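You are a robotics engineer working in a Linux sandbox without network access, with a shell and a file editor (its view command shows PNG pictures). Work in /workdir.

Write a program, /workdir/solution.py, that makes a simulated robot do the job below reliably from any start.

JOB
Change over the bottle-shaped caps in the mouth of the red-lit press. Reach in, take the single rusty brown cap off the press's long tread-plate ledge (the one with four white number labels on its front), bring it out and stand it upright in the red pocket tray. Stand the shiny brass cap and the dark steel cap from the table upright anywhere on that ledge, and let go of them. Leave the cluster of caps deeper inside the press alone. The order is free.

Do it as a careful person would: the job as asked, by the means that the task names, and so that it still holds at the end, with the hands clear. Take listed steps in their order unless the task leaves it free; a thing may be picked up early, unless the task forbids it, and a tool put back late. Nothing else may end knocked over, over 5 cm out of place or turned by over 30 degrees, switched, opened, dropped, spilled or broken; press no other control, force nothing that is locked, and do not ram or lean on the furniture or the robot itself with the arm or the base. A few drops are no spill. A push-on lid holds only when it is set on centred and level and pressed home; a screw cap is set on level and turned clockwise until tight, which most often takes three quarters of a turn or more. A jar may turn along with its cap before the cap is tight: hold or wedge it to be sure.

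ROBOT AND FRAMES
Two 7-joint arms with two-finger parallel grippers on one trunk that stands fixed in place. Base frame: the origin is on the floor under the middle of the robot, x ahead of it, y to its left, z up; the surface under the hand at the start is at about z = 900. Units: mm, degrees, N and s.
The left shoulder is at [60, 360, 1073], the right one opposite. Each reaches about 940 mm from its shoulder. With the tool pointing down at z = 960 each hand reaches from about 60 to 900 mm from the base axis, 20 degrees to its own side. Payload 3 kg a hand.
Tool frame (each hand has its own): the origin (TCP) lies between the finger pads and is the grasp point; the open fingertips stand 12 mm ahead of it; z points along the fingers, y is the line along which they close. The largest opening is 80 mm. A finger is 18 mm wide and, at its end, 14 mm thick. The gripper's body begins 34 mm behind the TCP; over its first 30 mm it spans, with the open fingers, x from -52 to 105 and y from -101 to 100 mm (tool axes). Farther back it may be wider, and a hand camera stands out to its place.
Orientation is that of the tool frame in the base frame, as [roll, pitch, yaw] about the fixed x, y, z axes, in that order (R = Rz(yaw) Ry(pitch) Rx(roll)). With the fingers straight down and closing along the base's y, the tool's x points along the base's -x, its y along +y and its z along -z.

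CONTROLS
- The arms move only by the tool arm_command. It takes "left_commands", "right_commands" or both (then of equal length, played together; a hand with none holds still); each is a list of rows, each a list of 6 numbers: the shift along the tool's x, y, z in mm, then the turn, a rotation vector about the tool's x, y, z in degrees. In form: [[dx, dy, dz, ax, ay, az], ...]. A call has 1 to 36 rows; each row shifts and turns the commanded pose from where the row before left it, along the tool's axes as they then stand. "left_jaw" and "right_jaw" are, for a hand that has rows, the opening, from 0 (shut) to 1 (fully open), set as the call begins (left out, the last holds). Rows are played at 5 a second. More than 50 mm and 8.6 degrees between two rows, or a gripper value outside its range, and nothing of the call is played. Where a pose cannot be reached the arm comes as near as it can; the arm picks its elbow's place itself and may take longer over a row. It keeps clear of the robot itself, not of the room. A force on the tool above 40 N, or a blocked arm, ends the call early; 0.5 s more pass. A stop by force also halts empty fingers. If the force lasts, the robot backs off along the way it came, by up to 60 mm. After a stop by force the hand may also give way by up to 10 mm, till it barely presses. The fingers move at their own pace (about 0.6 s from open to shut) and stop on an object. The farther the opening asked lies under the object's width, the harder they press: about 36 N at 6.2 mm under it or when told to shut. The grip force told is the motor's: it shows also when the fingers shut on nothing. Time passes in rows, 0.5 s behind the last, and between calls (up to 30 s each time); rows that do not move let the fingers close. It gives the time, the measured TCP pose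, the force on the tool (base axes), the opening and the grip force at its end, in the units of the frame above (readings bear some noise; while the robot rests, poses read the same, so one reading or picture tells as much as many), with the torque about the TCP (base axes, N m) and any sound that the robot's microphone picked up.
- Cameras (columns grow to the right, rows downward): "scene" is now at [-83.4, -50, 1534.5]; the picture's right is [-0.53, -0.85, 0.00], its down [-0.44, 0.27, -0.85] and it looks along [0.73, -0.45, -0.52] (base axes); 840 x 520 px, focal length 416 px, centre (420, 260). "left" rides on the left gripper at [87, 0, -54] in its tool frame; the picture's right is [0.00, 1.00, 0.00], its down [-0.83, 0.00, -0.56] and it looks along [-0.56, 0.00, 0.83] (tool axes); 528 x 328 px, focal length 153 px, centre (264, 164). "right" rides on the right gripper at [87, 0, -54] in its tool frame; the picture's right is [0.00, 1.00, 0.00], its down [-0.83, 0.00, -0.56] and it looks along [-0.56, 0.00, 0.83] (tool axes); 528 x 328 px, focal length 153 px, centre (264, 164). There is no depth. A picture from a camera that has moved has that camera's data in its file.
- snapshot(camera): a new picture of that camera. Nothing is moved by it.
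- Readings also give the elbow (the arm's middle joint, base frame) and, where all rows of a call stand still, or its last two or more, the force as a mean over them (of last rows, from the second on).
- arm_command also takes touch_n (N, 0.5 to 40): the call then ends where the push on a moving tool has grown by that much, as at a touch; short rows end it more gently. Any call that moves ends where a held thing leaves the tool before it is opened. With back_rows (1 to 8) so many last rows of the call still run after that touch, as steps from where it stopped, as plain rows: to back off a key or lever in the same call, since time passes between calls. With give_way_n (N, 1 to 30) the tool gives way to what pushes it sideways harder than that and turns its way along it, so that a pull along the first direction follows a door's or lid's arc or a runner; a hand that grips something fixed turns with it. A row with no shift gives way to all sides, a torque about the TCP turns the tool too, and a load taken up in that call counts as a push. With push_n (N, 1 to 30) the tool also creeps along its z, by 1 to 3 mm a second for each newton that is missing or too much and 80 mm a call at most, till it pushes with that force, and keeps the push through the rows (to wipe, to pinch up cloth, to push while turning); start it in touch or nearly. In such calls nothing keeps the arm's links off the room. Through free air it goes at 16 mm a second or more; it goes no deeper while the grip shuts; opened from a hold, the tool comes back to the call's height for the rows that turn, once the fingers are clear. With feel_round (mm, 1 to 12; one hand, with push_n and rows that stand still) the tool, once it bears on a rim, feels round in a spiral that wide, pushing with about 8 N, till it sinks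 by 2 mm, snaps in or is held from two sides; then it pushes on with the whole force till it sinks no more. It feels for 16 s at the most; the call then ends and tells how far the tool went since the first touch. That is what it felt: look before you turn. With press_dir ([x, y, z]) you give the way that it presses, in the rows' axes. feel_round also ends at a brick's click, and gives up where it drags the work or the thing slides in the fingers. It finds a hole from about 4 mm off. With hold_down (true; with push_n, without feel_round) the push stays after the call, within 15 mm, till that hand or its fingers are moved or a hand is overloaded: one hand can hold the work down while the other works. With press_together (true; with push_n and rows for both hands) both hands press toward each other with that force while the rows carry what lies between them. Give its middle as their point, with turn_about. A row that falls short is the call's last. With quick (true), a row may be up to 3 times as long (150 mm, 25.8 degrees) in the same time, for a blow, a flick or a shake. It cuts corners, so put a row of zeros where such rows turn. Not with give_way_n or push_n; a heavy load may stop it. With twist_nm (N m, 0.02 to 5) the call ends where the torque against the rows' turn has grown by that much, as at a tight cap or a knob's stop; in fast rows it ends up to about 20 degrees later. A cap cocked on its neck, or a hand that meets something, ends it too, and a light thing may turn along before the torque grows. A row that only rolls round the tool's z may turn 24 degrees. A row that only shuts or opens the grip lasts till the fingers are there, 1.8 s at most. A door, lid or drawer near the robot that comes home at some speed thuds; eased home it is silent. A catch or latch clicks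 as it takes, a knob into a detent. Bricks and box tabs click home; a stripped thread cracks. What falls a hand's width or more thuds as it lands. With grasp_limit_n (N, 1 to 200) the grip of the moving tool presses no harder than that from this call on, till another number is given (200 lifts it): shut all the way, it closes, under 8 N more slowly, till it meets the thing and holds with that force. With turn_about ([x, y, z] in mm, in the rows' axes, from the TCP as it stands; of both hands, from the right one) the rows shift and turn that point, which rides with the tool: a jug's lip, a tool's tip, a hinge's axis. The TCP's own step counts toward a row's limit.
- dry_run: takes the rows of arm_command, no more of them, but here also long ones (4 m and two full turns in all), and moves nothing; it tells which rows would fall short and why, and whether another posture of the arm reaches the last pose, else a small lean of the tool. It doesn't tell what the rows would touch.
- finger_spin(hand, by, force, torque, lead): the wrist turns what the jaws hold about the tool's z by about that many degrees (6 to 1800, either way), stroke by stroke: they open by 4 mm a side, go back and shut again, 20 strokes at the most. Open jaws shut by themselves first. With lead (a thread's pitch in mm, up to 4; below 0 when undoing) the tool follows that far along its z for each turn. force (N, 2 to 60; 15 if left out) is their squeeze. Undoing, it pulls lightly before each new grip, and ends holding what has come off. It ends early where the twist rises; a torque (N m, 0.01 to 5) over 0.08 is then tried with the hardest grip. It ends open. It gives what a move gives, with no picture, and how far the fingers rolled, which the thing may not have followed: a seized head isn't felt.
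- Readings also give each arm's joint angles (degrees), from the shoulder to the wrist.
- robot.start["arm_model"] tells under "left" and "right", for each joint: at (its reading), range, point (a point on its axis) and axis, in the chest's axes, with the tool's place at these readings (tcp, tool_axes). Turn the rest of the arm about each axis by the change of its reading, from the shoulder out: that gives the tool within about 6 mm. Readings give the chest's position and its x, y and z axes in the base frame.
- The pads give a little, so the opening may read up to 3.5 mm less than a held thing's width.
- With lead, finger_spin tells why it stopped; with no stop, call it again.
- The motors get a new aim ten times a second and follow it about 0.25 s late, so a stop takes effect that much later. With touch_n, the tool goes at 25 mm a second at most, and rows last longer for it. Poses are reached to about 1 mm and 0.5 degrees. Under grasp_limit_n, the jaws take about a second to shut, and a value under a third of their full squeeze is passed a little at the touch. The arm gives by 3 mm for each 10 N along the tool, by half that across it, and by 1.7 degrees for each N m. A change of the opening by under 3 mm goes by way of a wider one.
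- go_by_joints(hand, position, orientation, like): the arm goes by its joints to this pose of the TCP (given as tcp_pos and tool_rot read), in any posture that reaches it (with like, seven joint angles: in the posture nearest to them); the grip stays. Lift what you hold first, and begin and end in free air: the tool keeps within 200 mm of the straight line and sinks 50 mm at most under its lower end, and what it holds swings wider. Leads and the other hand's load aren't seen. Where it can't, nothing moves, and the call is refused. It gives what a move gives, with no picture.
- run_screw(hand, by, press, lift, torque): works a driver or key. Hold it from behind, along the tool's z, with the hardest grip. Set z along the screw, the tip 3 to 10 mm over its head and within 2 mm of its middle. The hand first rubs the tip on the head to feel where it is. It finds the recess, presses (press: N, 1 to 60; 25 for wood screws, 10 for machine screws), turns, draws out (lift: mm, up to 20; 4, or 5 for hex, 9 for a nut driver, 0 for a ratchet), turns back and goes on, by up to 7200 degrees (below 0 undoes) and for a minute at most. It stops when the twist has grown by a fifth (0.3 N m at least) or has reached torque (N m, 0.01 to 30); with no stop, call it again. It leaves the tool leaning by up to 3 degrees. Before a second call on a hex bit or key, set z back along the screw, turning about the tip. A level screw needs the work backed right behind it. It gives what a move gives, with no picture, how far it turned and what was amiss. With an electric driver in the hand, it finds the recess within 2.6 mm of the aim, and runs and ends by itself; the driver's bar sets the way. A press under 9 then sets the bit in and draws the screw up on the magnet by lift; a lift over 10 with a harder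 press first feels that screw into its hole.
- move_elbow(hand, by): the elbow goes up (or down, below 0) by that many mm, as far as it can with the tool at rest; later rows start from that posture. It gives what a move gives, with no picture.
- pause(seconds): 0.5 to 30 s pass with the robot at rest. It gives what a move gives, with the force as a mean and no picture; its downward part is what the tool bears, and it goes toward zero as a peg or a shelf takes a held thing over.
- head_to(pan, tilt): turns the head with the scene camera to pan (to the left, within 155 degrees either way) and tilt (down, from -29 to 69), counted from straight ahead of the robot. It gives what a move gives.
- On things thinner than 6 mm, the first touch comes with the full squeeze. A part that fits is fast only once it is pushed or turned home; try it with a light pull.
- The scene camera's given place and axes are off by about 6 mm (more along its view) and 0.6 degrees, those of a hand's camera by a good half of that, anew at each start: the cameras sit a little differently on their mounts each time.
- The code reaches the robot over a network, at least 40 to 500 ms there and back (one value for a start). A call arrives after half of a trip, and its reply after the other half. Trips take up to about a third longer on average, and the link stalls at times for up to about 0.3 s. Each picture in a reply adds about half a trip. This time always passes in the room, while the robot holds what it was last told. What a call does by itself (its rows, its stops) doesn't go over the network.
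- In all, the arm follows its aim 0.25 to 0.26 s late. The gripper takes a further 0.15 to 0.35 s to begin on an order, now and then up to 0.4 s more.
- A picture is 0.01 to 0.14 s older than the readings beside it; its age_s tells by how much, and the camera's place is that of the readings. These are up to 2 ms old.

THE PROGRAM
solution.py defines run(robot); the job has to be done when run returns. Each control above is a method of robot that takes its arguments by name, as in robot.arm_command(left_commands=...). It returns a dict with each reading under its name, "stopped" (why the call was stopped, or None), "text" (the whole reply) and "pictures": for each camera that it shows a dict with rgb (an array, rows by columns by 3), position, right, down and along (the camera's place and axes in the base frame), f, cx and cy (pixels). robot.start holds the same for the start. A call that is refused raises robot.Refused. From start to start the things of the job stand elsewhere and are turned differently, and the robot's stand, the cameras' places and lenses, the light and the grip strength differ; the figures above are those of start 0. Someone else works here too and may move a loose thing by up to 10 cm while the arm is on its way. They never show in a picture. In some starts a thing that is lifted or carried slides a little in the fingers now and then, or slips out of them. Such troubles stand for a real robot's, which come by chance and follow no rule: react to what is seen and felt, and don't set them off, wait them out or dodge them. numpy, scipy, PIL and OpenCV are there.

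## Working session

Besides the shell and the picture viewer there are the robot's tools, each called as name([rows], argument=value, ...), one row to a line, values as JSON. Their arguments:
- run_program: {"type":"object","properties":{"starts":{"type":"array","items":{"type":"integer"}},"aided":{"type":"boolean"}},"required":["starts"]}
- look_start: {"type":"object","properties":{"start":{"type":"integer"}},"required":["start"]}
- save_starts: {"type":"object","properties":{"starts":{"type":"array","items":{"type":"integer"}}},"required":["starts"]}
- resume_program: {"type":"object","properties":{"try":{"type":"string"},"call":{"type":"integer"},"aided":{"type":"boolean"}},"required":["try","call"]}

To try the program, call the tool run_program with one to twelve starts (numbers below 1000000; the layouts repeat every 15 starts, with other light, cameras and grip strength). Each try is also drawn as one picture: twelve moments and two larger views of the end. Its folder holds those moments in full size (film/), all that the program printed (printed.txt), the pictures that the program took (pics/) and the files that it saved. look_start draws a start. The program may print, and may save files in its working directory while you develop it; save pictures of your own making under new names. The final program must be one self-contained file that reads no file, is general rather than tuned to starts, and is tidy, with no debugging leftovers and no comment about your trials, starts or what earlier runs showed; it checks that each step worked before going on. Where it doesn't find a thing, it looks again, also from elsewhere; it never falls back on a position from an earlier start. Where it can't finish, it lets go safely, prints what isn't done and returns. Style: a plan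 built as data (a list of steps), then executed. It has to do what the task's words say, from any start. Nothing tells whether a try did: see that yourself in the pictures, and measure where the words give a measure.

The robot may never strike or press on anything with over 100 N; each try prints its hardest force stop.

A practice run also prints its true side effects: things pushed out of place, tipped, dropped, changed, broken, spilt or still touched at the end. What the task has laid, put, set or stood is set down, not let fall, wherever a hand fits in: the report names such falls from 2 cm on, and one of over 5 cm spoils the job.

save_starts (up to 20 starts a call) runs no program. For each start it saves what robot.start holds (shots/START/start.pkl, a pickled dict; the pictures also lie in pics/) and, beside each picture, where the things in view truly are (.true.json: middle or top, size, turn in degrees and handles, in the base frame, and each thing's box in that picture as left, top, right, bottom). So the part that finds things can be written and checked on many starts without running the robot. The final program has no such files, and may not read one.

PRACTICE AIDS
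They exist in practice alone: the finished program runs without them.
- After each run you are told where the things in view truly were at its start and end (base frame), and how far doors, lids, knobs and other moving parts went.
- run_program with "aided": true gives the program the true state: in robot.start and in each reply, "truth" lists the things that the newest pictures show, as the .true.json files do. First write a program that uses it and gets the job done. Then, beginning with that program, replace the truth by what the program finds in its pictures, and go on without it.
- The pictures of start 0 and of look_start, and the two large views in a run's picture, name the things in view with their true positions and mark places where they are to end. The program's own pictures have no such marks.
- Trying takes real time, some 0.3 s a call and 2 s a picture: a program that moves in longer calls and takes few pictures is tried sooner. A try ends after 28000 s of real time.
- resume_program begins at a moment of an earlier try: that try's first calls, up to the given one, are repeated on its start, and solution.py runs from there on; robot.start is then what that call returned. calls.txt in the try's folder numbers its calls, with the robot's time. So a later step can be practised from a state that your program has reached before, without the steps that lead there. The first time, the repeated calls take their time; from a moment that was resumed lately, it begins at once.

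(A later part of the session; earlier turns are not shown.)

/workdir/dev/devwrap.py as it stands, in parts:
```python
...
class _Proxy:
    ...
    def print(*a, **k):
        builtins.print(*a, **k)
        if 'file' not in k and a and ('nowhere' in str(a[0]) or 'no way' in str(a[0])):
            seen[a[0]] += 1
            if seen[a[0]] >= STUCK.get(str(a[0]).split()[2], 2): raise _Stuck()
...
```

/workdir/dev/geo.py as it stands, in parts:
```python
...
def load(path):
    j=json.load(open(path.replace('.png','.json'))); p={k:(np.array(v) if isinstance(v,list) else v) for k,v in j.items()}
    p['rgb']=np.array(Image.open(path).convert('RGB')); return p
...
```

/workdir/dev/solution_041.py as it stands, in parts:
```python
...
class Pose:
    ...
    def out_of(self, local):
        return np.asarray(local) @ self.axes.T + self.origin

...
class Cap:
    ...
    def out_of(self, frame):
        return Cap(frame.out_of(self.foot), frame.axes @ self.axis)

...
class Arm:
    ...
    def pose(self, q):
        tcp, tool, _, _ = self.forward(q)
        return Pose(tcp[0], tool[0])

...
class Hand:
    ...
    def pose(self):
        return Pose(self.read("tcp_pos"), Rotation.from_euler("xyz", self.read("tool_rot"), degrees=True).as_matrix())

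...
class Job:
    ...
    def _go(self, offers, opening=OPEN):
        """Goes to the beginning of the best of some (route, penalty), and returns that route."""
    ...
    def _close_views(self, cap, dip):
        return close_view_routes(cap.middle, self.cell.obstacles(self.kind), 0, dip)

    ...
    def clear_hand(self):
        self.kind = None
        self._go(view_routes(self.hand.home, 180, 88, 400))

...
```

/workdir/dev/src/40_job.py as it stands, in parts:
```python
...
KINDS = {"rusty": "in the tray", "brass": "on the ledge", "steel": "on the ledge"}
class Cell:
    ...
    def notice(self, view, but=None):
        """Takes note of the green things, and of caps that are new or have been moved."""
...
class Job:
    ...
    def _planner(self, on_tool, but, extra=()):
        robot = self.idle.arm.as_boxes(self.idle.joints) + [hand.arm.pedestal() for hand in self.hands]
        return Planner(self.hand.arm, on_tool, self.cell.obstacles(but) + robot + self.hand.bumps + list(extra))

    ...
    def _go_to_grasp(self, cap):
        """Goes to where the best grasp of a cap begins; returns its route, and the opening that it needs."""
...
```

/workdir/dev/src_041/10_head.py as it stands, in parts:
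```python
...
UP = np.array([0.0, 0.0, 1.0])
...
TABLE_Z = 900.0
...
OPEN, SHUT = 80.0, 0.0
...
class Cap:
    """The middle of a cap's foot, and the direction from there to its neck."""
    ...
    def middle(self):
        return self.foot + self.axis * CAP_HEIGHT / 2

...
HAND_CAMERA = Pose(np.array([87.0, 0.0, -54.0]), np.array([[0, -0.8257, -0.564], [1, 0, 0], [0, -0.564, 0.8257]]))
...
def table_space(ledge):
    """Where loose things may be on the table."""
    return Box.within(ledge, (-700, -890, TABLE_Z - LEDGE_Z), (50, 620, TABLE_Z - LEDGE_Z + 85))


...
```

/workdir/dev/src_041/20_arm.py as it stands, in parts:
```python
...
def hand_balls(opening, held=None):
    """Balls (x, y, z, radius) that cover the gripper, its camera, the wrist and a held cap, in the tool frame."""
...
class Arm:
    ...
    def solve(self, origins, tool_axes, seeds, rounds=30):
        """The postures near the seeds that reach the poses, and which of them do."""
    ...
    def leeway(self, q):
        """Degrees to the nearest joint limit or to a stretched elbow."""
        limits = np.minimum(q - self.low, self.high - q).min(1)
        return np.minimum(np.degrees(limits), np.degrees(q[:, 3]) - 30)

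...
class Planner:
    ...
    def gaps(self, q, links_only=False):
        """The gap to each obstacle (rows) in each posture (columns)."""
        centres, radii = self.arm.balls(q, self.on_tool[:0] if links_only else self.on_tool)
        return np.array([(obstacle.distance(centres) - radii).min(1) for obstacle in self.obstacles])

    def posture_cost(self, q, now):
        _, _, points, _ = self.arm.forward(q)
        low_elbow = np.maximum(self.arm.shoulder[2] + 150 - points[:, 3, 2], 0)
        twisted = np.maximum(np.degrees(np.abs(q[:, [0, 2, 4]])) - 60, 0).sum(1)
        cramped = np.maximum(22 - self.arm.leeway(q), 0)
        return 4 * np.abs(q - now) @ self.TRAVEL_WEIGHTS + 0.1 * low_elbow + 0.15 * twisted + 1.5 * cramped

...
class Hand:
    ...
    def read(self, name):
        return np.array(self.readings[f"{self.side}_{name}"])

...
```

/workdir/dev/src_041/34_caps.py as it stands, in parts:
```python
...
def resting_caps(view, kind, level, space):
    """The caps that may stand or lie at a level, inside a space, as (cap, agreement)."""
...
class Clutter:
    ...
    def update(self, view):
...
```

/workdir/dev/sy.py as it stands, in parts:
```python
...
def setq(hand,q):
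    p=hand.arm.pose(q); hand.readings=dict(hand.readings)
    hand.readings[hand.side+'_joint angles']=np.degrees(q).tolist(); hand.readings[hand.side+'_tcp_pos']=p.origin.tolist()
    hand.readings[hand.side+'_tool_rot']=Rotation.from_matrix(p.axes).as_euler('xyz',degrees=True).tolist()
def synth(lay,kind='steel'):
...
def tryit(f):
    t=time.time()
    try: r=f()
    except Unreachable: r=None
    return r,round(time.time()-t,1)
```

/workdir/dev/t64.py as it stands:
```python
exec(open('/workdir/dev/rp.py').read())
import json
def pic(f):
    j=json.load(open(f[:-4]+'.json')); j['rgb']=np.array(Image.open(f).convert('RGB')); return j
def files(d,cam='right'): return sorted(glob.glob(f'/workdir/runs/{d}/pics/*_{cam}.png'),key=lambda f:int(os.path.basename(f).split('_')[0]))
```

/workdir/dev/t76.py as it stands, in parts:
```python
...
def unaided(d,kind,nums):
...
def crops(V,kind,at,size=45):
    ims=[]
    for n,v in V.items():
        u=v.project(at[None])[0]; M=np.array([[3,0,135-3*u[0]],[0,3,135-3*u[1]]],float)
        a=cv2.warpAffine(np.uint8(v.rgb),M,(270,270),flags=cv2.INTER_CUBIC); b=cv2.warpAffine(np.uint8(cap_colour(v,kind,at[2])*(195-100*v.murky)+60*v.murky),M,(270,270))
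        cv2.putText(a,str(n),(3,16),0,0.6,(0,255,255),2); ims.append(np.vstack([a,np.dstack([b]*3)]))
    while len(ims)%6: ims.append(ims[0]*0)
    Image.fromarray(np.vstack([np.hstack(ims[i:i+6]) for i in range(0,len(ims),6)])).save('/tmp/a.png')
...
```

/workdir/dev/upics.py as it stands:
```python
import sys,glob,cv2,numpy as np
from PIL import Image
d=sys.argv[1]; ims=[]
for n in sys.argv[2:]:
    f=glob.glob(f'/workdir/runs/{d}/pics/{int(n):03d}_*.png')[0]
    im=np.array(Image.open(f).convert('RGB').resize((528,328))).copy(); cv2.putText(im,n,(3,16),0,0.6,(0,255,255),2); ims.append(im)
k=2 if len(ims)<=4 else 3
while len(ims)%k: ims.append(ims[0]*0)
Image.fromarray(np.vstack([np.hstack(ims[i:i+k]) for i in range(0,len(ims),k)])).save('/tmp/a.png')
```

```bash
cd /workdir/dev; cat > t81.py <<'P'
exec(open('/workdir/dev/t76.py').read().split("if __name__=='__main__' and")[0])
nums=(269,272,275,282,292,297,300,307,316,322,325,331,372,386,390,394)
job,V=unaided('041_start477','brass',nums)
cell=job.cell
cell.caps['rusty']=Cap(np.array([408,-495,906.]),UP); cell.caps['steel']=Cap(np.array([826,-348,1166.]),UP)
for n,v in V.items():
    cell.notice(v,but='brass')
    print(n,{k:c.middle.round().tolist() for k,c in cell.caps.items()})
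    for kind in KINDS:
        print('    ',kind,[(c.middle.round().tolist(),c.axis.round(1).tolist(),round(a,2)) for c,a in resting_caps(v,kind,TABLE_Z,table_space(cell.ledge)) if a>0.5])
crops({n:V[n] for n in (272,275,282,297,322,386)},'steel',np.array([738,-256,918.]))
P
time python t81.py; cat src/34_caps.py
```

```text
269 {'rusty': [408.0, -495.0, 945.0], 'steel': [826.0, -348.0, 1205.0]}
     rusty []
     brass []
     steel [([545.0, -38.0, 939.0], [0.0, 0.0, 1.0], np.float64(0.58)), ([543.0, -43.0, 918.0], [-0.3, -0.9, 0.0], np.float64(0.61)), ([551.0, -20.0, 918.0], [0.3, 0.9, 0.0], np.float64(0.57)), ([546.0, -36.0, 939.0], [0.0, 0.0, 1.0], np.float64(0.59)), ([558.0, -18.0, 918.0], [0.6, 0.8, 0.0], np.float64(0.56)), ([544.0, -35.0, 918.0], [-0.7, -0.7, 0.0], np.float64(0.56))]
272 {'rusty': [408.0, -495.0, 945.0], 'steel': [826.0, -348.0, 1205.0]}
     rusty [([408.0, -500.0, 939.0], [0.0, 0.0, 1.0], np.float64(0.91)), ([398.0, -515.0, 918.0], [-0.5, -0.8, 0.0], np.float64(0.85)), ([406.0, -502.0, 918.0], [0.5, 0.8, 0.0], np.float64(0.83))]
     brass [([733.0, -259.0, 939.0], [0.0, 0.0, 1.0], np.float64(0.82)), ([738.0, -256.0, 918.0], [-1.0, -0.1, 0.0], np.float64(0.93)), ([750.0, -255.0, 918.0], [1.0, 0.1, 0.0], np.float64(0.88))]
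     steel [([552.0, -38.0, 939.0], [0.0, 0.0, 1.0], np.float64(0.61)), ([562.0, -20.0, 918.0], [0.6, 0.8, 0.0], np.float64(0.58)), ([551.0, -33.0, 918.0], [-0.6, -0.8, 0.0], np.float64(0.54)), ([550.0, -38.0, 939.0], [0.0, 0.0, 1.0], np.float64(0.61)), ([545.0, -39.0, 918.0], [-0.5, -0.8, 0.0], np.float64(0.61)), ([555.0, -25.0, 918.0], [0.7, 0.7, 0.0], np.float64(0.57))]
275 {'rusty': [408.0, -495.0, 945.0], 'steel': [826.0, -348.0, 1205.0]}
     rusty []
     brass [([743.0, -263.0, 939.0], [0.0, 0.0, 1.0], np.float64(0.67)), ([739.0, -257.0, 918.0], [-1.0, -0.1, 0.0], np.float64(0.95)), ([745.0, -256.0, 918.0], [1.0, 0.0, 0.0], np.float64(0.84))]
     steel [([577.0, -59.0, 939.0], [0.0, 0.0, 1.0], np.float64(0.51)), ([570.0, -30.0, 918.0], [0.1, 1.0, 0.0], np.float64(0.68)), ([569.0, -55.0, 918.0], [-0.0, -1.0, 0.0], np.float64(0.69))]
282 {'rusty': [408.0, -495.0, 945.0], 'steel': [826.0, -348.0, 1205.0]}
     rusty [([382.0, -531.0, 939.0], [0.0, 0.0, 1.0], np.float64(0.87)), ([348.0, -572.0, 918.0], [-0.6, -0.8, 0.0], np.float64(0.68)), ([357.0, -560.0, 918.0], [0.5, 0.8, 0.0], np.float64(0.68))]
     brass [([741.0, -238.0, 939.0], [0.0, 0.0, 1.0], np.float64(0.57)), ([739.0, -257.0, 918.0], [-1.0, -0.1, 0.0], np.float64(0.94)), ([745.0, -256.0, 918.0], [1.0, 0.2, 0.0], np.float64(0.85))]
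     steel []
292 {'rusty': [408.0, -495.0, 945.0], 'steel': [826.0, -348.0, 1205.0]}
     rusty []
     brass [([743.0, -264.0, 939.0], [0.0, 0.0, 1.0], np.float64(0.66)), ([739.0, -257.0, 918.0], [-1.0, -0.1, 0.0], np.float64(0.94)), ([745.0, -257.0, 918.0], [1.0, 0.0, 0.0], np.float64(0.85))]
     steel [([575.0, -57.0, 939.0], [0.0, 0.0, 1.0], np.float64(0.53)), ([570.0, -29.0, 918.0], [0.1, 1.0, 0.0], np.float64(0.7)), ([569.0, -56.0, 918.0], [-0.1, -1.0, 0.0], np.float64(0.69))]
297 {'rusty': [408.0, -495.0, 945.0], 'steel': [826.0, -348.0, 1205.0]}
     rusty []
     brass [([737.0, -270.0, 939.0], [0.0, 0.0, 1.0], np.float64(0.56)), ([738.0, -257.0, 918.0], [-1.0, -0.1, 0.0], np.float64(0.94)), ([749.0, -255.0, 918.0], [1.0, 0.1, 0.0], np.float64(0.86))]
     steel []
300 {'rusty': [408.0, -495.0, 945.0], 'steel': [826.0, -348.0, 1205.0]}
     rusty []
     brass [([743.0, -263.0, 939.0], [0.0, 0.0, 1.0], np.float64(0.67)), ([739.0, -257.0, 918.0], [-1.0, -0.1, 0.0], np.float64(0.94)), ([745.0, -256.0, 918.0], [1.0, 0.0, 0.0], np.float64(0.84))]
     steel [([575.0, -56.0, 939.0], [0.0, 0.0, 1.0], np.float64(0.53)), ([570.0, -29.0, 918.0], [0.1, 1.0, 0.0], np.float64(0.71)), ([568.0, -56.0, 918.0], [-0.1, -1.0, 0.0], np.float64(0.7))]
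307 {'rusty': [408.0, -495.0, 945.0], 'steel': [826.0, -348.0, 1205.0]}
     rusty [([381.0, -533.0, 939.0], [0.0, 0.0, 1.0], np.float64(0.86)), ([347.0, -573.0, 918.0], [-0.6, -0.8, 0.0], np.float64(0.68)), ([356.0, -560.0, 918.0], [0.5, 0.8, 0.0], np.float64(0.68))]
     brass [([741.0, -238.0, 939.0], [0.0, 0.0, 1.0], np.float64(0.56)), ([739.0, -257.0, 918.0], [-1.0, -0.1, 0.0], np.float64(0.94)), ([746.0, -256.0, 918.0], [1.0, 0.2, 0.0], np.float64(0.85))]
     steel []
316 {'rusty': [408.0, -495.0, 945.0], 'steel': [826.0, -348.0, 1205.0]}
     rusty []
     brass [([743.0, -264.0, 939.0], [0.0, 0.0, 1.0], np.float64(0.66)), ([739.0, -257.0, 918.0], [-1.0, -0.1, 0.0], np.float64(0.94)), ([745.0, -257.0, 918.0], [1.0, 0.0, 0.0], np.float64(0.84))]
     steel [([577.0, -60.0, 939.0], [0.0, 0.0, 1.0], np.float64(0.51)), ([570.0, -30.0, 918.0], [0.1, 1.0, 0.0], np.float64(0.68)), ([569.0, -55.0, 918.0], [-0.0, -1.0, 0.0], np.float64(0.68))]
322 {'rusty': [408.0, -495.0, 945.0], 'steel': [826.0, -348.0, 1205.0]}
     rusty [([407.0, -500.0, 939.0], [0.0, 0.0, 1.0], np.float64(0.92)), ([397.0, -508.0, 918.0], [-0.8, -0.6, 0.0], np.float64(0.81)), ([407.0, -500.0, 918.0], [0.8, 0.6, 0.0], np.float64(0.8))]
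     brass [([735.0, -262.0, 939.0], [0.0, 0.0, 1.0], np.float64(0.72)), ([738.0, -256.0, 918.0], [-1.0, -0.1, 0.0], np.float64(0.94)), ([751.0, -255.0, 918.0], [1.0, 0.1, 0.0], np.float64(0.88))]
     steel [([550.0, -43.0, 939.0], [0.0, 0.0, 1.0], np.float64(0.56)), ([558.0, -48.0, 918.0], [0.4, -0.9, 0.0], np.float64(0.61)), ([550.0, -32.0, 918.0], [-0.5, 0.9, 0.0], np.float64(0.59))]
325 {'rusty': [408.0, -495.0, 945.0], 'steel': [826.0, -348.0, 1205.0]}
     rusty []
     brass [([743.0, -264.0, 939.0], [0.0, 0.0, 1.0], np.float64(0.67)), ([739.0, -257.0, 918.0], [-1.0, -0.1, 0.0], np.float64(0.94)), ([745.0, -257.0, 918.0], [1.0, 0.0, 0.0], np.float64(0.84))]
     steel [([573.0, -28.0, 918.0], [0.2, 1.0, 0.0], np.float64(0.56))]
331 {'rusty': [408.0, -495.0, 945.0], 'steel': [826.0, -348.0, 1205.0]}
     rusty [([382.0, -531.0, 939.0], [0.0, 0.0, 1.0], np.float64(0.86)), ([350.0, -570.0, 918.0], [-0.6, -0.8, 0.0], np.float64(0.69)), ([359.0, -556.0, 918.0], [0.5, 0.8, 0.0], np.float64(0.68))]
     brass [([741.0, -238.0, 939.0], [0.0, 0.0, 1.0], np.float64(0.56)), ([739.0, -257.0, 918.0], [-1.0, -0.1, 0.0], np.float64(0.94)), ([746.0, -256.0, 918.0], [1.0, 0.2, 0.0], np.float64(0.85))]
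     steel []
372 {'rusty': [408.0, -495.0, 945.0], 'steel': [826.0, -348.0, 1205.0]}
     rusty [([382.0, -532.0, 939.0], [0.0, 0.0, 1.0], np.float64(0.86)), ([349.0, -571.0, 918.0], [-0.6, -0.8, 0.0], np.float64(0.68)), ([358.0, -558.0, 918.0], [0.5, 0.8, 0.0], np.float64(0.68))]
     brass [([741.0, -238.0, 939.0], [0.0, 0.0, 1.0], np.float64(0.56)), ([739.0, -257.0, 918.0], [-1.0, -0.1, 0.0], np.float64(0.94)), ([747.0, -255.0, 918.0], [1.0, 0.2, 0.0], np.float64(0.84))]
     steel []
386 {'rusty': [408.0, -495.0, 945.0], 'steel': [826.0, -348.0, 1205.0]}
     rusty []
     brass [([734.0, -239.0, 939.0], [0.0, 0.0, 1.0], np.float64(0.56)), ([739.0, -256.0, 918.0], [-1.0, -0.1, 0.0], np.float64(0.95)), ([751.0, -255.0, 918.0], [1.0, 0.0, 0.0], np.float64(0.87))]
     steel []
390 {'rusty': [408.0, -495.0, 945.0], 'steel': [826.0, -348.0, 1205.0]}
     rusty [([408.0, -505.0, 939.0], [0.0, 0.0, 1.0], np.float64(0.88)), ([403.0, -535.0, 918.0], [-0.1, -1.0, 0.0], np.float64(0.89)), ([406.0, -516.0, 918.0], [0.2, 1.0, 0.0], np.float64(0.85))]
     brass [([736.0, -249.0, 939.0], [0.0, 0.0, 1.0], np.float64(0.7)), ([740.0, -256.0, 918.0], [-1.0, -0.1, 0.0], np.float64(0.94)), ([752.0, -255.0, 918.0], [1.0, 0.0, 0.0], np.float64(0.89))]
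     steel []
394 {'rusty': [408.0, -495.0, 945.0], 'steel': [826.0, -348.0, 1205.0]}
     rusty [([402.0, -502.0, 939.0], [0.0, 0.0, 1.0], np.float64(0.85)), ([384.0, -517.0, 918.0], [-0.7, -0.7, 0.0], np.float64(0.87)), ([392.0, -508.0, 918.0], [0.7, 0.7, 0.0], np.float64(0.85))]
     brass [([747.0, -256.0, 939.0], [0.0, 0.0, 1.0], np.float64(0.64)), ([742.0, -257.0, 918.0], [-1.0, -0.0, 0.0], np.float64(0.9)), ([746.0, -256.0, 918.0], [1.0, 0.0, 0.0], np.float64(0.86))]
     steel []
# -------------------------------------------------------------------- caps

CAP_PROFILE = np.array([(0, 50, 54, 58, 61, 62.5, 64, 64.5, 78),      # heights, and the radii there
                        (18.2, 18.2, 17, 14.5, 11, 9, 9, 7, 7)])
CAP_PARTS = [(4.0, 63.0), (62.0, 78.0)]
# How far inside the outlines of body and neck their colour ends; the steel cap's neck is bare, bright metal.
COLOUR_INSETS = {"rusty": (0.0, 0.0), "brass": (0.5, 0.5), "steel": (1.5, -1.0)}
BORE_RADIUS = 2.6
NECK_RADIUS = 7.0
RESTING_BONUS = 0.04    # a cap that stands or lies flat is likelier than one that leans on something

# The ways in which a cap's pose may be varied in a fit: shifts and turns, by columns.
SLIDES = np.eye(6)[:, :2]
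SLIDES_AND_SWIVELS = np.eye(6)[:, [0, 1, 5]]
MOVES_FREELY = np.eye(6)


def tints(view):
    """Red over green, green over blue, and brightness, as logarithms and against the table's grey."""
    red, green, blue = np.moveaxis(np.log((blur(view.rgb, 0.7) + 4) / (view.grey + 4)), -1, 0)
    return red - green, green - blue, green


def cap_colour(view, kind, height):
    """For each pixel, from 0 to 1, how much it has that cap's colour in the light at a height."""
    red, yellow, bright = tints(view)
    on_ledge = height > LEDGE_Z - 50
    glow = 0.0 if on_ledge else view.glow
    if kind == "rusty":
        return (ramp(yellow - 0.08 * red, 0.11, 0.19) * ramp(red - yellow, -0.08, 0.0)
                * ramp(red - 0.6 * glow, 1.1, 0.9) * ramp(yellow, 0.8, 0.7) * ramp(bright - 0.5 * red, -0.2, -0.4))
    if kind == "brass":
        return ramp(yellow - 0.3 * red, 0.22, 0.42) * ramp(yellow - 0.4 * red, 1.3, 1.1) * ramp(red, -0.15, -0.05)
    dark_or_olive = np.maximum(ramp(bright, -0.15, -0.35), ramp(yellow - np.abs(red), 0.09, 0.15) * (bright < 0.5))
    return (ramp(yellow - 0.1 * red, 0.11, 0.19) * ramp(yellow, 0.45, 0.38)
            * ramp(red, -0.22, -0.12) * ramp(red - 0.9 * (glow + on_ledge), 0.4, 0.2) * dark_or_olive)


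def varied(cap, twist):
    return Cap.around(cap.middle + twist[:3], Rotation.from_rotvec(twist[3:], degrees=True).apply(cap.axis))


class Patch:
    """Rays of a view through a square around a place, and how much of a cap's colour each one meets."""

    def __init__(self, view, kind, middle, reach=66.0, step=3.0):
        self.view, self.eye, self.bare_neck = view, view.camera.origin, kind == "steel"
        self.insets = np.array(COLOUR_INSETS[kind])[:, None]
        ahead = unit(middle - self.eye)
        right = unit(np.cross(view.camera.axes[:, 1], ahead))
        points = middle + level_grid((0, 0), reach, step, 0)[..., :2] @ [right, np.cross(ahead, right)]
        colour = sample(cap_colour(view, kind, middle[2]), view.project(points))
        if not self.bare_neck:
            colour = cv2.morphologyEx(colour, cv2.MORPH_CLOSE, cv2.getStructuringElement(cv2.MORPH_ELLIPSE, (5, 5)))
        shown = view.shows(points)
        self.rays, self.colour = unit(points[shown] - self.eye), colour[shown]
        self.trust = 1 - 0.75 * sample(view.murky, view.project(points[shown]))

    def outlines(self, cap, softness):
        """How much each ray lies within the outlines of the body and of the neck."""
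        eye = self.eye - cap.foot
        ranges = (self.rays @ (cap.middle - self.eye))[:, None] + np.linspace(-42, 42, 29)
        height = eye @ cap.axis + ranges * (self.rays @ cap.axis)[:, None]
        radial = np.sqrt(np.abs(eye @ eye + ranges * (ranges + 2 * (self.rays @ eye)[:, None]) - height ** 2))
        beside = radial - np.interp(height, *CAP_PROFILE)
        gaps = [np.maximum(beside, np.maximum(low - height, height - high)).min(1) for low, high in CAP_PARTS]
        return 0.5 - 0.5 * np.tanh((np.array(gaps) + self.insets) / softness)

    def expected(self, cap, softness):
        """The colour that each ray would meet on this cap."""
        body, neck = self.outlines(cap, softness)
        if not self.bare_neck:
            return np.maximum(body, neck)
        return body * (1 - neck) if (self.eye - cap.top) @ cap.axis > 0 else body

    def errors(self, cap, softness):
        """Colour that is missing within the cap's outline, and (below zero) colour that is found outside it."""
        errors = self.expected(cap, softness) - self.colour
        return np.where(errors > 0, errors, errors * self.trust)

    def agreement(self, cap):
        """1 where the cap's outline holds all of the colour and nothing else."""
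        expected = self.expected(cap, 1.0)
        both = np.minimum(expected, self.colour)
        return 2 * both.sum() / ((expected + both + self.trust * (self.colour - both)).sum() + 5)

    def merit(self, cap):
        """The agreement, and a bonus if a bare neck stands out from what is beside it: that tells neck from foot."""
        across = np.outer((-4, -2, 0, 2, 4, -12, 12), unit(np.cross(cap.axis, cap.middle - self.eye)))
        points = cap.foot + np.outer(range(66, 77, 2), cap.axis)[:, None] + across
        colours = np.log(sample(self.view.rgb, self.view.project(points)) + 4)
        contrast = np.abs(colours[:, :5, None] - colours[:, None, 5:]).max(-1).min(-1).mean(-1)
        in_sight = self.view.shows(points).all(1) * np.sqrt(1 - (cap.axis @ unit(cap.middle - self.eye)) ** 2)
        return self.agreement(cap) + 0.3 * np.mean(np.minimum(contrast, 0.6) * in_sight) * self.bare_neck


def fit_cap(patches, cap, freedoms, softnesses=(8, 6, 4, 3, 2, 1.5, 1.5)):
    """The cap's pose that best explains the patches, and the poorest agreement among them."""
    def errors(trial, softness):
        return np.concatenate([patch.errors(trial, softness) for patch in patches])

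    for softness in softnesses:
        now = errors(cap, softness)
        slopes = np.column_stack([(errors(varied(cap, 0.3 * way), softness) - now) / 0.3 for way in freedoms.T])
        weighted = slopes * np.where(now > 0, 0.5, 1.0)[:, None]
        change = np.linalg.solve(weighted.T @ slopes + 2e-3 * np.eye(freedoms.shape[1]), weighted.T @ now)
        cap = varied(cap, -freedoms @ change)
    return cap, min(patch.agreement(cap) for patch in patches)


def blobs(colour):
    """The middle pixels and areas of the spots of a colour."""
    count, _, stats, middles = cv2.connectedComponentsWithStats(np.uint8(blur(colour, 1.5) > 0.5))
    return [(middles[k], stats[k, cv2.CC_STAT_AREA]) for k in range(1, count)]


def resting_caps(view, kind, level, space):
    """The caps that may stand or lie at a level, inside a space, as (cap, agreement)."""
    found, colour = [], cap_colour(view, kind, level)
    for pixel, area in blobs(colour * view.clear * (1 - view.murky)):
        middle = view.on_level(pixel, level + 25)
        local = view.camera.into(middle)
        size = area * local[2] ** 3 / np.linalg.norm(local) / view.focal ** 2
        if space.distance(middle) > 0 or not 200 < size < 4500:
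            continue
        patches = [Patch(view, kind, middle, step=4.0)]
        found.append(fit_cap(patches, Cap(view.on_level(pixel, level + 34) - 34 * UP, UP), SLIDES))
        lying = view.on_level(pixel, level + CAP_RADIUS)
        guesses = [Cap(lying - 32 * heading(yaw), heading(yaw)) for yaw in range(0, 360, 20)]
        guess = max(guesses, key=patches[0].agreement)
        found += [fit_cap(patches, start, SLIDES_AND_SWIVELS) for start in (guess, Cap(guess.top, -guess.axis))]
    return found


def cap_from_views(views, kind, near):
    """The pose, however it leans, of a cap that was seen from several sides, and the agreement."""
    patches = [Patch(view, kind, near.middle, step=2.5) for view in views]

    def fitted(middle, axis, freedoms, bonus=0.0):
        cap, agreement = fit_cap(patches, Cap.around(middle, axis), freedoms)
        return bonus + np.mean([patch.merit(cap) for patch in patches]), cap, agreement

    axes = [near.axis, -near.axis] + [unit(heading(yaw) + 0.3 * UP) for yaw in range(0, 360, 90)]
    free = max((fitted(near.middle, axis, MOVES_FREELY) for axis in axes), key=itemgetter(0))
    flat = heading(azimuth_of(free[1].axis))
    floor = free[1].middle * LEVEL + UP * (LEDGE_Z if near.middle[2] > LEDGE_Z else TABLE_Z)
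    resting = [fitted(floor + CAP_RADIUS * UP, way * flat, SLIDES_AND_SWIVELS, RESTING_BONUS) for way in (1, -1)]
    resting.append(fitted(floor + CAP_HEIGHT / 2 * UP, UP, SLIDES, RESTING_BONUS))
    return max(resting + [free], key=itemgetter(0))[1:]


def find_top(view, cap, sideways, lengthways=0.0):
    """The middle of a cap's top face, seen from close above, by the rims of its bore and neck; or None.

    It is looked for within so many mm of where cap has it, across and along the line of sight.
    """
    bright = np.log(blur(view.rgb.mean(-1), 0.5) + 8)
    top = cap.top
    sight = unit(top - view.camera.origin)
    across = unit(np.cross(cap.axis, view.camera.axes[:, 1]))
    face = np.array([across, np.cross(cap.axis, across)])
    spokes = np.array([heading(angle)[:2] for angle in range(0, 360, 15)]) @ face

    def step_at(tops, radius):
        inner, outer = (sample(bright, view.project(tops[:, None] + spokes * (radius + d))) for d in (-0.45, 0.45))
        return np.tanh((outer - inner) / 0.25)

    for reach, depth, step in ((sideways, lengthways, 0.5), (0.6, 0.0, 0.1)):
        flat = level_grid((0, 0), reach, step, 0)[..., :2].reshape(-1, 2) @ face
        tops = np.vstack([top + flat + sight * d for d in np.arange(0, depth + 1, 5.0)])
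        bore, rim = step_at(tops, BORE_RADIUS).mean(1), np.abs(step_at(tops, NECK_RADIUS)).mean(1)
        best = np.argmax(bore + rim)
        top = tops[best]
    if bore[best] < 0.6 or rim[best] < 0.4:
        return None
    sight = top - view.camera.origin
    return top - sight * ((top - cap.top) @ cap.axis) / (sight @ cap.axis)


def held_cap(view, kind, tool, before):
    """Where a cap sits in the fingers, given where it sat before (both in the tool frame); or None."""
    cap = before.out_of(tool)
    top = find_top(view, cap, 4)
    if top is not None and abs((top - cap.top) @ np.cross(tool.axes[:, 1], cap.axis)) < 1.8:
        return cap.shifted(top - cap.top).into(tool)
    top = find_top(view, cap, 16, 20)
    if top is None:
        return None
    patch = Patch(view, kind, cap.foot + 50 * cap.axis, 40, 1.5)
    sight = unit(top - view.camera.origin)
    axes = Rotation.from_rotvec(np.outer(np.arange(-39, 40, 3), tool.axes[:, 1]), degrees=True).apply(cap.axis)
    slid = [Cap(top + sight * depth - axis * CAP_HEIGHT, axis) for depth in range(-4, 29, 2) for axis in axes]
    return max(slid, key=patch.agreement).into(tool)


class Clutter:
    """The green things on the table (a sponge, another tray), mapped as an obstacle."""
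    REACH, STEP = 900.0, 6.0

    def __init__(self, middle):
        self.grid = level_grid(middle, self.REACH, self.STEP, TABLE_Z + 20)
        self.taken = np.zeros(self.grid.shape[:2], np.uint8)
        self.nearest = np.full(self.taken.shape, self.REACH)

    def update(self, view):
        red, yellow, bright = tints(view)
        green = (red < -0.2) & (yellow > 0.12) & (bright < 0.25)
        bare = (np.abs(red) < 0.1) & (np.abs(yellow) < 0.08)
        seen = view.shows(self.grid) & (unit(view.camera.origin - self.grid)[..., 2] > 0.55)
        for colour, taken in ((bare, 0), (green, 1)):
            cells = np.uint8(sample(np.float32(colour), view.project(self.grid)) > 0.5)
            self._mark(seen & (cv2.morphologyEx(cells, cv2.MORPH_OPEN, np.ones((3, 3))) > 0), taken)

    def make_way(self, cap):
        """The map errs on the large side; where a cap lies, there is room for the shut fingers."""
        spine = cap.foot + np.outer(np.linspace(-10, CAP_HEIGHT + 10, 12), cap.axis)
        self._mark(np.linalg.norm((self.grid[:, :, None] - spine) * LEVEL, axis=-1).min(-1) < CAP_RADIUS + 9, 0)

    def _mark(self, cells, taken):
        self.taken[cells] = taken
        if self.taken.any():
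            self.nearest = distance_transform_edt(1 - self.taken) * self.STEP

    def distance(self, points):
        cells = np.clip((points - self.grid[0, 0])[..., :2] / self.STEP, 0, len(self.grid) - 1)
        beside, above = sample(self.nearest, cells[..., ::-1]), points[..., 2] - TABLE_Z - TRAY_HEIGHT
        return np.where(beside > 0, np.hypot(beside, np.maximum(above, 0)), above)


real	0m17.785s
user	0m17.752s
sys	0m0.248s
```

View /tmp/a.png

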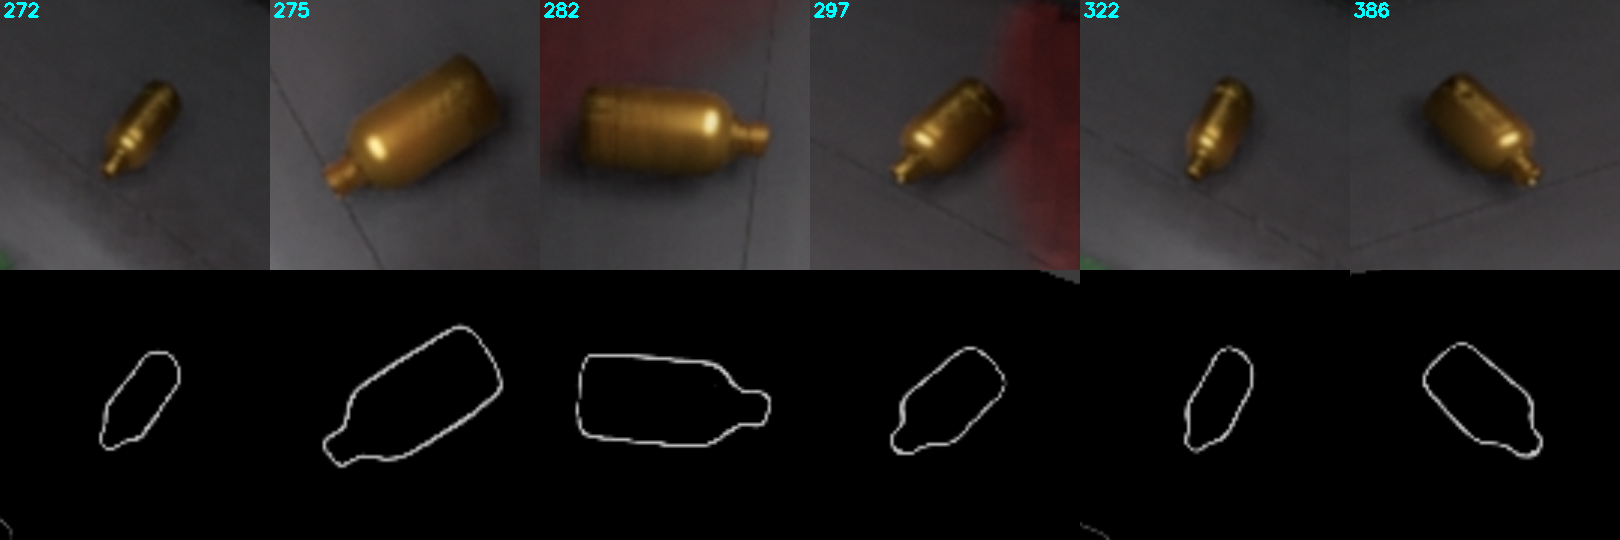

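```bash
cd /workdir/dev; cat > t82.py <<'P'
exec(open('/workdir/dev/t76.py').read().split("if __name__=='__main__' and")[0])
job,V=unaided('041_start477','brass',range(122,270))
cell=job.cell
cell.caps['rusty']=Cap(np.array([408,-495,906.]),UP); cell.caps['steel']=Cap(np.array([826,-348,1166.]),UP)
for n,v in V.items():
    cell.notice(v,but='brass')
    print(n,v.camera.origin.round(),{k:c.middle.round().tolist() for k,c in cell.caps.items()}, max([round(float(a),2) for c,a in resting_caps(v,'steel',TABLE_Z,table_space(cell.ledge))],default=0))
P
time python t82.py; python upics.py 041_start477 372 386 390 394 397 401
```

```text
122 [ 339. -283. 1042.] {'rusty': [408.0, -495.0, 945.0], 'steel': [826.0, -348.0, 1205.0]} 0
129 [ 371. -279. 1153.] {'rusty': [408.0, -495.0, 945.0], 'steel': [826.0, -348.0, 1205.0]} 0
137 [ 450. -279. 1203.] {'rusty': [408.0, -495.0, 945.0], 'steel': [826.0, -348.0, 1205.0]} 0.63
141 [ 432. -282. 1125.] {'rusty': [408.0, -495.0, 945.0], 'steel': [826.0, -348.0, 1205.0]} 0
146 [ 358. -149. 1077.] {'rusty': [408.0, -495.0, 945.0], 'steel': [826.0, -348.0, 1205.0]} 0.51
151 [ 295. -238. 1052.] {'rusty': [408.0, -495.0, 945.0], 'steel': [826.0, -348.0, 1205.0]} 0.37
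160 [ 320. -244. 1056.] {'rusty': [408.0, -495.0, 945.0], 'steel': [826.0, -348.0, 1205.0]} 0.45
163 [ 372.  -59. 1112.] {'rusty': [408.0, -495.0, 945.0], 'steel': [826.0, -348.0, 1205.0]} 0
170 [ 372.  -62. 1084.] {'rusty': [408.0, -495.0, 945.0], 'steel': [826.0, -348.0, 1205.0]} 0
173 [ 356. -143. 1123.] {'rusty': [408.0, -495.0, 945.0], 'steel': [826.0, -348.0, 1205.0]} 0
177 [ 379. -210. 1042.] {'rusty': [408.0, -495.0, 945.0], 'steel': [826.0, -348.0, 1205.0]} 0
183 [ 379. -209. 1152.] {'rusty': [408.0, -495.0, 945.0], 'steel': [826.0, -348.0, 1205.0]} 0
190 [ 367. -400. 1227.] {'rusty': [408.0, -495.0, 945.0], 'steel': [826.0, -348.0, 1205.0]} 0.56
194 [ 334. -204. 1125.] {'rusty': [408.0, -495.0, 945.0], 'steel': [826.0, -348.0, 1205.0]} 0.55
198 [ 270. -106. 1077.] {'rusty': [408.0, -495.0, 945.0], 'steel': [826.0, -348.0, 1205.0]} 0
201 [ 332. -345. 1065.] {'rusty': [408.0, -495.0, 945.0], 'steel': [826.0, -348.0, 1205.0]} 0
210 [ 369. -325. 1066.] {'rusty': [408.0, -495.0, 945.0], 'steel': [826.0, -348.0, 1205.0]} 0
214 [ 374.  -45. 1104.] {'rusty': [408.0, -495.0, 945.0], 'steel': [826.0, -348.0, 1205.0]} 0.43
221 [ 374.  -45. 1073.] {'rusty': [408.0, -495.0, 945.0], 'steel': [826.0, -348.0, 1205.0]} 0
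224 [ 359. -140. 1123.] {'rusty': [408.0, -495.0, 945.0], 'steel': [826.0, -348.0, 1205.0]} 0
227 [ 383. -207. 1042.] {'rusty': [408.0, -495.0, 945.0], 'steel': [826.0, -348.0, 1205.0]} 0
239 [ 368. -304. 1228.] {'rusty': [408.0, -495.0, 945.0], 'steel': [826.0, -348.0, 1205.0]} 0.56
245 [ 397. -115. 1125.] {'rusty': [408.0, -495.0, 945.0], 'steel': [826.0, -348.0, 1205.0]} 0
248 [ 310.  -41. 1077.] {'rusty': [408.0, -495.0, 945.0], 'steel': [826.0, -348.0, 1205.0]} 0
252 [ 446.  -69. 1095.] {'rusty': [408.0, -495.0, 945.0], 'steel': [826.0, -348.0, 1205.0]} 0
261 [ 406. -133. 1127.] {'rusty': [408.0, -495.0, 945.0], 'steel': [826.0, -348.0, 1205.0]} 0
269 [ 451. -280. 1203.] {'rusty': [408.0, -495.0, 945.0], 'steel': [826.0, -348.0, 1205.0]} 0.61
real	0m17.691s
user	0m17.435s
sys	0m0.399s
```

View /tmp/a.png

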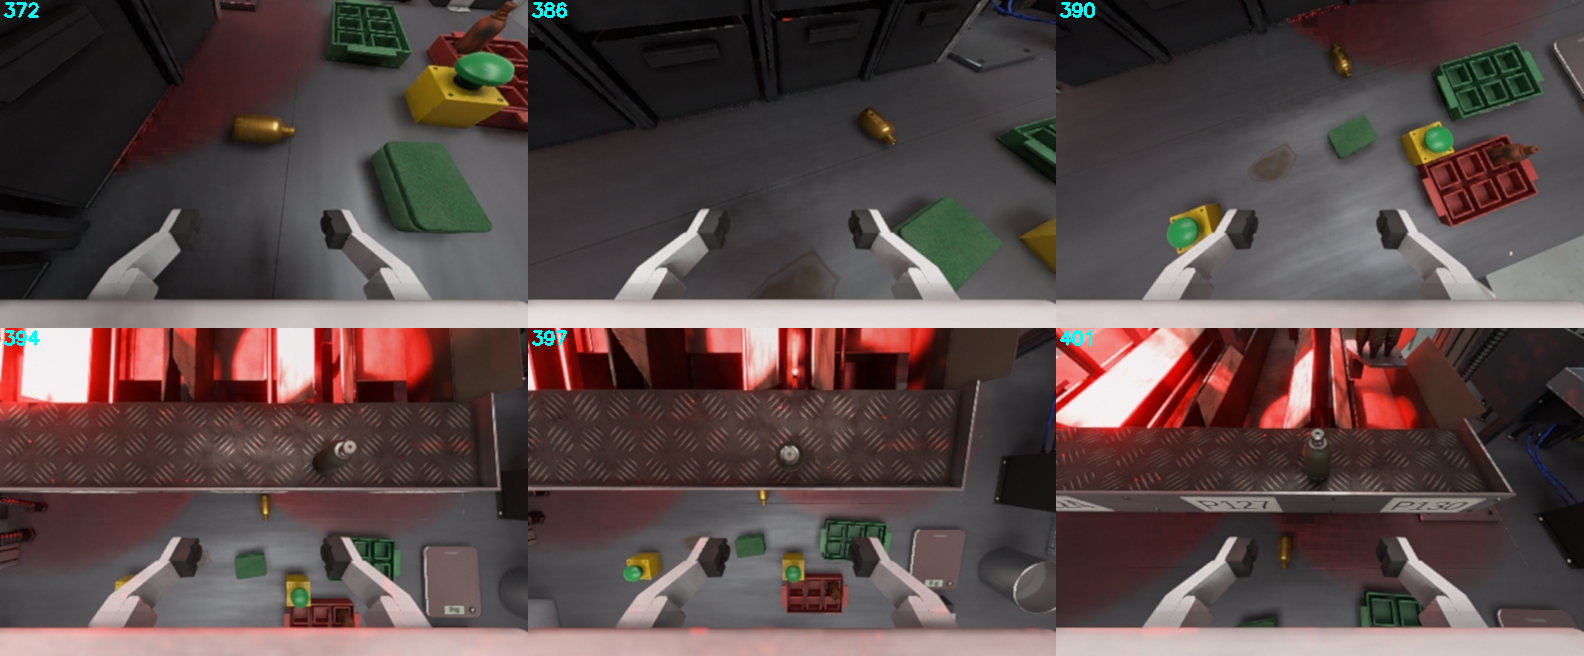

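```bash
cd /workdir/dev; cat > t83.py <<'P'
exec(open('/workdir/dev/t76.py').read().split("if __name__=='__main__' and")[0])
job,V=unaided('041_start477','brass',(269,272,275,282))
cell=job.cell
for v in V.values(): cell.clutter.update(v)
cell.caps['rusty']=Cap(np.array([408,-495,906.]),UP); cell.caps['steel']=Cap(np.array([826,-348,1166.]),UP)
cap=pickle.load(open('/tmp/477.pkl','rb'))[1]; cell.caps['brass']=cap
arm=job.hand.arm
def branches(n):
    c=V[n].camera; axes=c.axes@HAND_CAMERA.axes.T; o=c.origin-axes@HAND_CAMERA.origin
    S=np.random.default_rng(1).uniform(arm.low,arm.high,(300,7))
    q,ok=arm.solve(np.tile(o,(300,1)),np.tile(axes,(300,1,1)),S,60)
    pl=job._planner(hand_balls(OPEN),'brass'); ok&=(pl.gaps(q).min(0)>3)&(arm.leeway(q)>6)
    q=q[ok]; c=pl.posture_cost(q,q); k=np.argsort(c)
    return q[k],c[k]
for n in (272,275,282):
    q,c=branches(n); print(n,len(q))
    out=[]
    for a,b in zip(q,c):
        if all(np.abs(a-o).max()>0.7 for o in out): out.append(a); print('   ',np.degrees(a).round(),round(b,1))
    if n==282:
        for a in out[:5]:
            setq(job.hand,a); print(np.degrees(a).round(),tryit(lambda: job._go_to_grasp(cap)[1]))
print(np.degrees(arm.low),np.degrees(arm.high))
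P
time python t83.py
```

```text
272 47
    [-35. -41.  22. 150.  60.  58.  96.] 0.0
    [  59.  -73.  -58.  151.  -49.   48. -187.] 1.5
    [-81. -68.  47. 147.  84.  97.  86.] 6.7
    [ 103.   65. -134.  148.   82.   92.   86.] 20.9
    [-125.   68.  124.  152.  -43.   44. -191.] 25.4
275 70
    [-34.  14.  31. 118.  49.  42.  79.] 0.0
    [ 20.  14. -28. 116.  63.  51.  72.] 0.4
    [ 58.  34. -74. 115.  83.  71.  67.] 5.5
    [-71.  31.  71. 121.  18.  31.  99.] 5.5
    [ 110.  -30. -109.  121.   19.   31.   98.] 16.2
    [-119.  -45.   98.  115.   90.   81.   66.] 19.1
    [ 61.  76. -98. 116. 113. 108.  71.] 20.3
    [-121.  -89.   77.  117.  125.  118.   76.] 52.3
282 86
    [ 42.  48. -14.  71. -46.  91. -57.] 0.0
    [ 17.  51.  27.  69. -71. 105. -51.] 2.6
    [ 66.  61. -54.  73. -14.  81. -72.] 5.0
    [  -2.   71.   71.   69. -108.  126.  -51.] 15.8
    [-113.  -62.  125.   73.  -13.   81.  -72.] 22.0
    [ 76.  89. -89.  72.  27.  84. -92.] 39.7
    [-104.  -90.   91.   72.   28.   84.  -93.] 45.3
[ 42.  48. -14.  71. -46.  91. -57.] (54.0, 2.0)
[ 17.  51.  27.  69. -71. 105. -51.] (54.0, 2.0)
[ 66.  61. -54.  73. -14.  81. -72.] (54.0, 1.9)
[  -2.   71.   71.   69. -108.  126.  -51.] (54.0, 2.0)
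[-113.  -62.  125.   73.  -13.   81.  -72.] (54.0, 1.8)
[-164.  -99. -164.    6. -164.  -33. -209.] [164.  99. 164. 174. 164. 179. 119.]
real	0m23.070s
user	0m23.134s
sys	0m0.136s
```

```bash
cd /workdir; cat > solution.py <<'P'
def run(robot):
    r = robot.pause(seconds=0.5)
    print({k: v for k, v in r.items() if k not in ("pictures", "text", "arm_model")})
P
```

```text
(no output)
```

resume_program(try="041_start477", call=242)

```text
start 477: the program ran to its end; ended at 443 s after 1 calls; force stops 0; side effects: cap master tipped; picture: runs/042_start477/film.png
truly, at the start (base frame, mm): rusty cap middle [879.0, -421.0, 1205.0], turned -102.0 degrees; pocket tray middle [377.0, -430.0, 915.0], turned -90.0 degrees; brass master cap middle [347.0, -255.0, 939.0], turned -112.0 degrees; tread plate ledge top [855.0, -100.0, 1166.0], turned -90.0 degrees; stock steel cap middle [406.0, -75.0, 939.0], turned 64.0 degrees
truly, at the end (base frame, mm): rusty cap middle [408.0, -495.0, 945.0], turned 168.0 degrees; pocket tray middle [377.0, -430.0, 915.0], turned -90.0 degrees; brass master cap middle [737.0, -256.0, 918.0], turned -86.0 degrees; tread plate ledge top [855.0, -100.0, 1166.0], turned -90.0 degrees; stock steel cap middle [826.0, -348.0, 1205.0], turned 99.0 degrees; scouring sponge middle [557.0, -210.0, 916.0]; inner right reject bin middle [1016.0, -228.0, 967.0], turned -90.0 degrees; right start button middle [485.0, -355.0, 962.0], slid to -0.0 (shut 0.0, open 4.0); inner left reject bin middle [1016.0, 28.0, 967.0], turned -90.0 degrees; left start button middle [485.0, 155.0, 962.0], slid to -0.0 (shut 0.0, open 4.0)
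truly, parts that move: right start button slides from 0 (shut) to 4 (open) mm: -0 at the start, -0 to -0 on the way, -0 at the end; gauge plunger slides from 0 (shut) to 32 (open) mm: -0 at the start, -0 to -0 on the way, -0 at the end; right pin carriage slides from 0 (shut) to 485 (open) mm: 215 at the start, 215 to 215 on the way, 215 at the end; right press ram slides from 0 (shut) to 92 (open) mm: 0.1 at the start, 0.1 to 0.1 on the way, 0.1 at the end; left start button slides from 0 (shut) to 4 (open) mm: -0 at the start, -0 to -0 on the way, -0 at the end
{'stopped': None, 'clock': 443.0, 'left_tcp_pos': [278.3, 450.4, 1439.3], 'left_tool_rot': [-180.0, 0.0, 180.0], 'left_wrist_force': [0.0, 0.2, -0.2], 'left_mean force': [-0.02, 0.1, 0.06], 'left_wrist_torque': [0.04, 0.0, -0.04], 'left_grip_width': 79.9, 'left_grasp_force': 0.1, 'left_joint angles': [37.4, -46.3, -20.5, 94.6, -18.8, 128.3, 11.0], 'left_elbow': [-60.0, 488.2, 1348.4], 'right_tcp_pos': [716.8, -130.8, 976.9], 'right_tool_rot': [180.0, -62.1, -80.0], 'right_wrist_force': [-0.3, -0.1, 0.1], 'right_mean force': [-0.02, -0.04, 0.01], 'right_wrist_torque': [0.01, -0.04, 0.02], 'right_grip_width': 79.4, 'right_grasp_force': 0.0, 'right_joint angles': [-107.1, -75.1, 107.4, 71.6, 6.9, 80.9, -82.2], 'right_elbow': [225.6, -85.7, 1131.3], 'chest position': [0.1, -0.0, 1072.9], 'chest axes': [[1.0, 0.0, 0.0], [0.0, 1.0, 0.0], [0.0, 0.0, 1.0]], 'head pan, tilt': [-0.1, 30.0]}
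```

```bash
cd /workdir; cp dev/solution_041.py solution.py; ls runs | tail -2; cat runs/042*/printed.txt
```

```text
041_start483
042_start477
{'stopped': None, 'clock': 443.0, 'left_tcp_pos': [278.3, 450.4, 1439.3], 'left_tool_rot': [-180.0, 0.0, 180.0], 'left_wrist_force': [0.0, 0.2, -0.2], 'left_mean force': [-0.02, 0.1, 0.06], 'left_wrist_torque': [0.04, 0.0, -0.04], 'left_grip_width': 79.9, 'left_grasp_force': 0.1, 'left_joint angles': [37.4, -46.3, -20.5, 94.6, -18.8, 128.3, 11.0], 'left_elbow': [-60.0, 488.2, 1348.4], 'right_tcp_pos': [716.8, -130.8, 976.9], 'right_tool_rot': [180.0, -62.1, -80.0], 'right_wrist_force': [-0.3, -0.1, 0.1], 'right_mean force': [-0.02, -0.04, 0.01], 'right_wrist_torque': [0.01, -0.04, 0.02], 'right_grip_width': 79.4, 'right_grasp_force': 0.0, 'right_joint angles': [-107.1, -75.1, 107.4, 71.6, 6.9, 80.9, -82.2], 'right_elbow': [225.6, -85.7, 1131.3], 'chest position': [0.1, -0.0, 1072.9], 'chest axes': [[1.0, 0.0, 0.0], [0.0, 1.0, 0.0], [0.0, 0.0, 1.0]], 'head pan, tilt': [-0.1, 30.0]}
```

```bash
cd /workdir/dev; cmp ../solution.py solution_041.py && echo restored; cat > t84.py <<'P'
exec(open('/workdir/dev/sy.py').read())
job=synth(12,'brass'); cell=job.cell
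clutter,cap,_,_=pickle.load(open('/tmp/477.pkl','rb')); cell.clutter=clutter
cell.caps['rusty']=Cap(np.array([408,-495,906.]),UP); cell.caps['steel']=Cap(np.array([826,-348,1166.]),UP); cell.caps['brass']=cap
Q=np.radians([-107.1, -75.1, 107.4, 71.6, 6.9, 80.9, -82.2])
def swing(q,h=job.hand): print('  swing',np.degrees(q).round(), h.arm.pose(q).origin.round()); setq(h,q); return True
job.hand.swing=swing
if __name__=='__main__':
    setq(job.hand,Q); print(job.hand.pose.origin)
    print(tryit(lambda: job._go_to_grasp(cap)[1]))
    setq(job.hand,Q); print('first',tryit(lambda: job._go(job._close_views(cap,85))[0].out_of(HAND_CAMERA.origin)))
    setq(job.hand,Q); job.kind='steel'; print('steel',tryit(lambda: job._go(job._close_views(cell.caps['steel'],70))[0].origin))
    setq(job.hand,Q); print('home',tryit(lambda: job.clear_hand()))
P
time python t84.py
```

```text
restored
[ 716.7  -130.26  976.43]
  swing [-93. -71. 105.  91.   6.  76. -81.] [ 647. -130.  976.]
  swing [-52.  18.  61. 124. -41.  23.  35.] [ 682. -261. 1017.]
(54.0, 13.6)
  swing [-89. -63. 102.  99.  11.  67. -96.] [ 647. -143. 1008.]
  swing [ -93.  -43.  101.  113.   28.   44. -141.] [ 685. -211. 1040.]
first (array([ 725.23, -245.05, 1127.4 ]), 8.9)
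  swing [-93. -71. 105.  91.   6.  76. -81.] [ 647. -130.  976.]
  swing [ -57.   -4.   57.  104.    5.   37. -182.] [ 726. -348. 1304.]
steel (array([ 725.66, -348.  , 1303.99]), 11.2)
  swing [-93. -71. 105.  91.   6.  76. -81.] [ 647. -130.  976.]
  swing [-64. -10.  59. 100.   6. 109.  -7.] [ 502. -360. 1215.]
home (None, 10.3)
real	0m44.399s
user	0m44.414s
sys	0m0.080s
```

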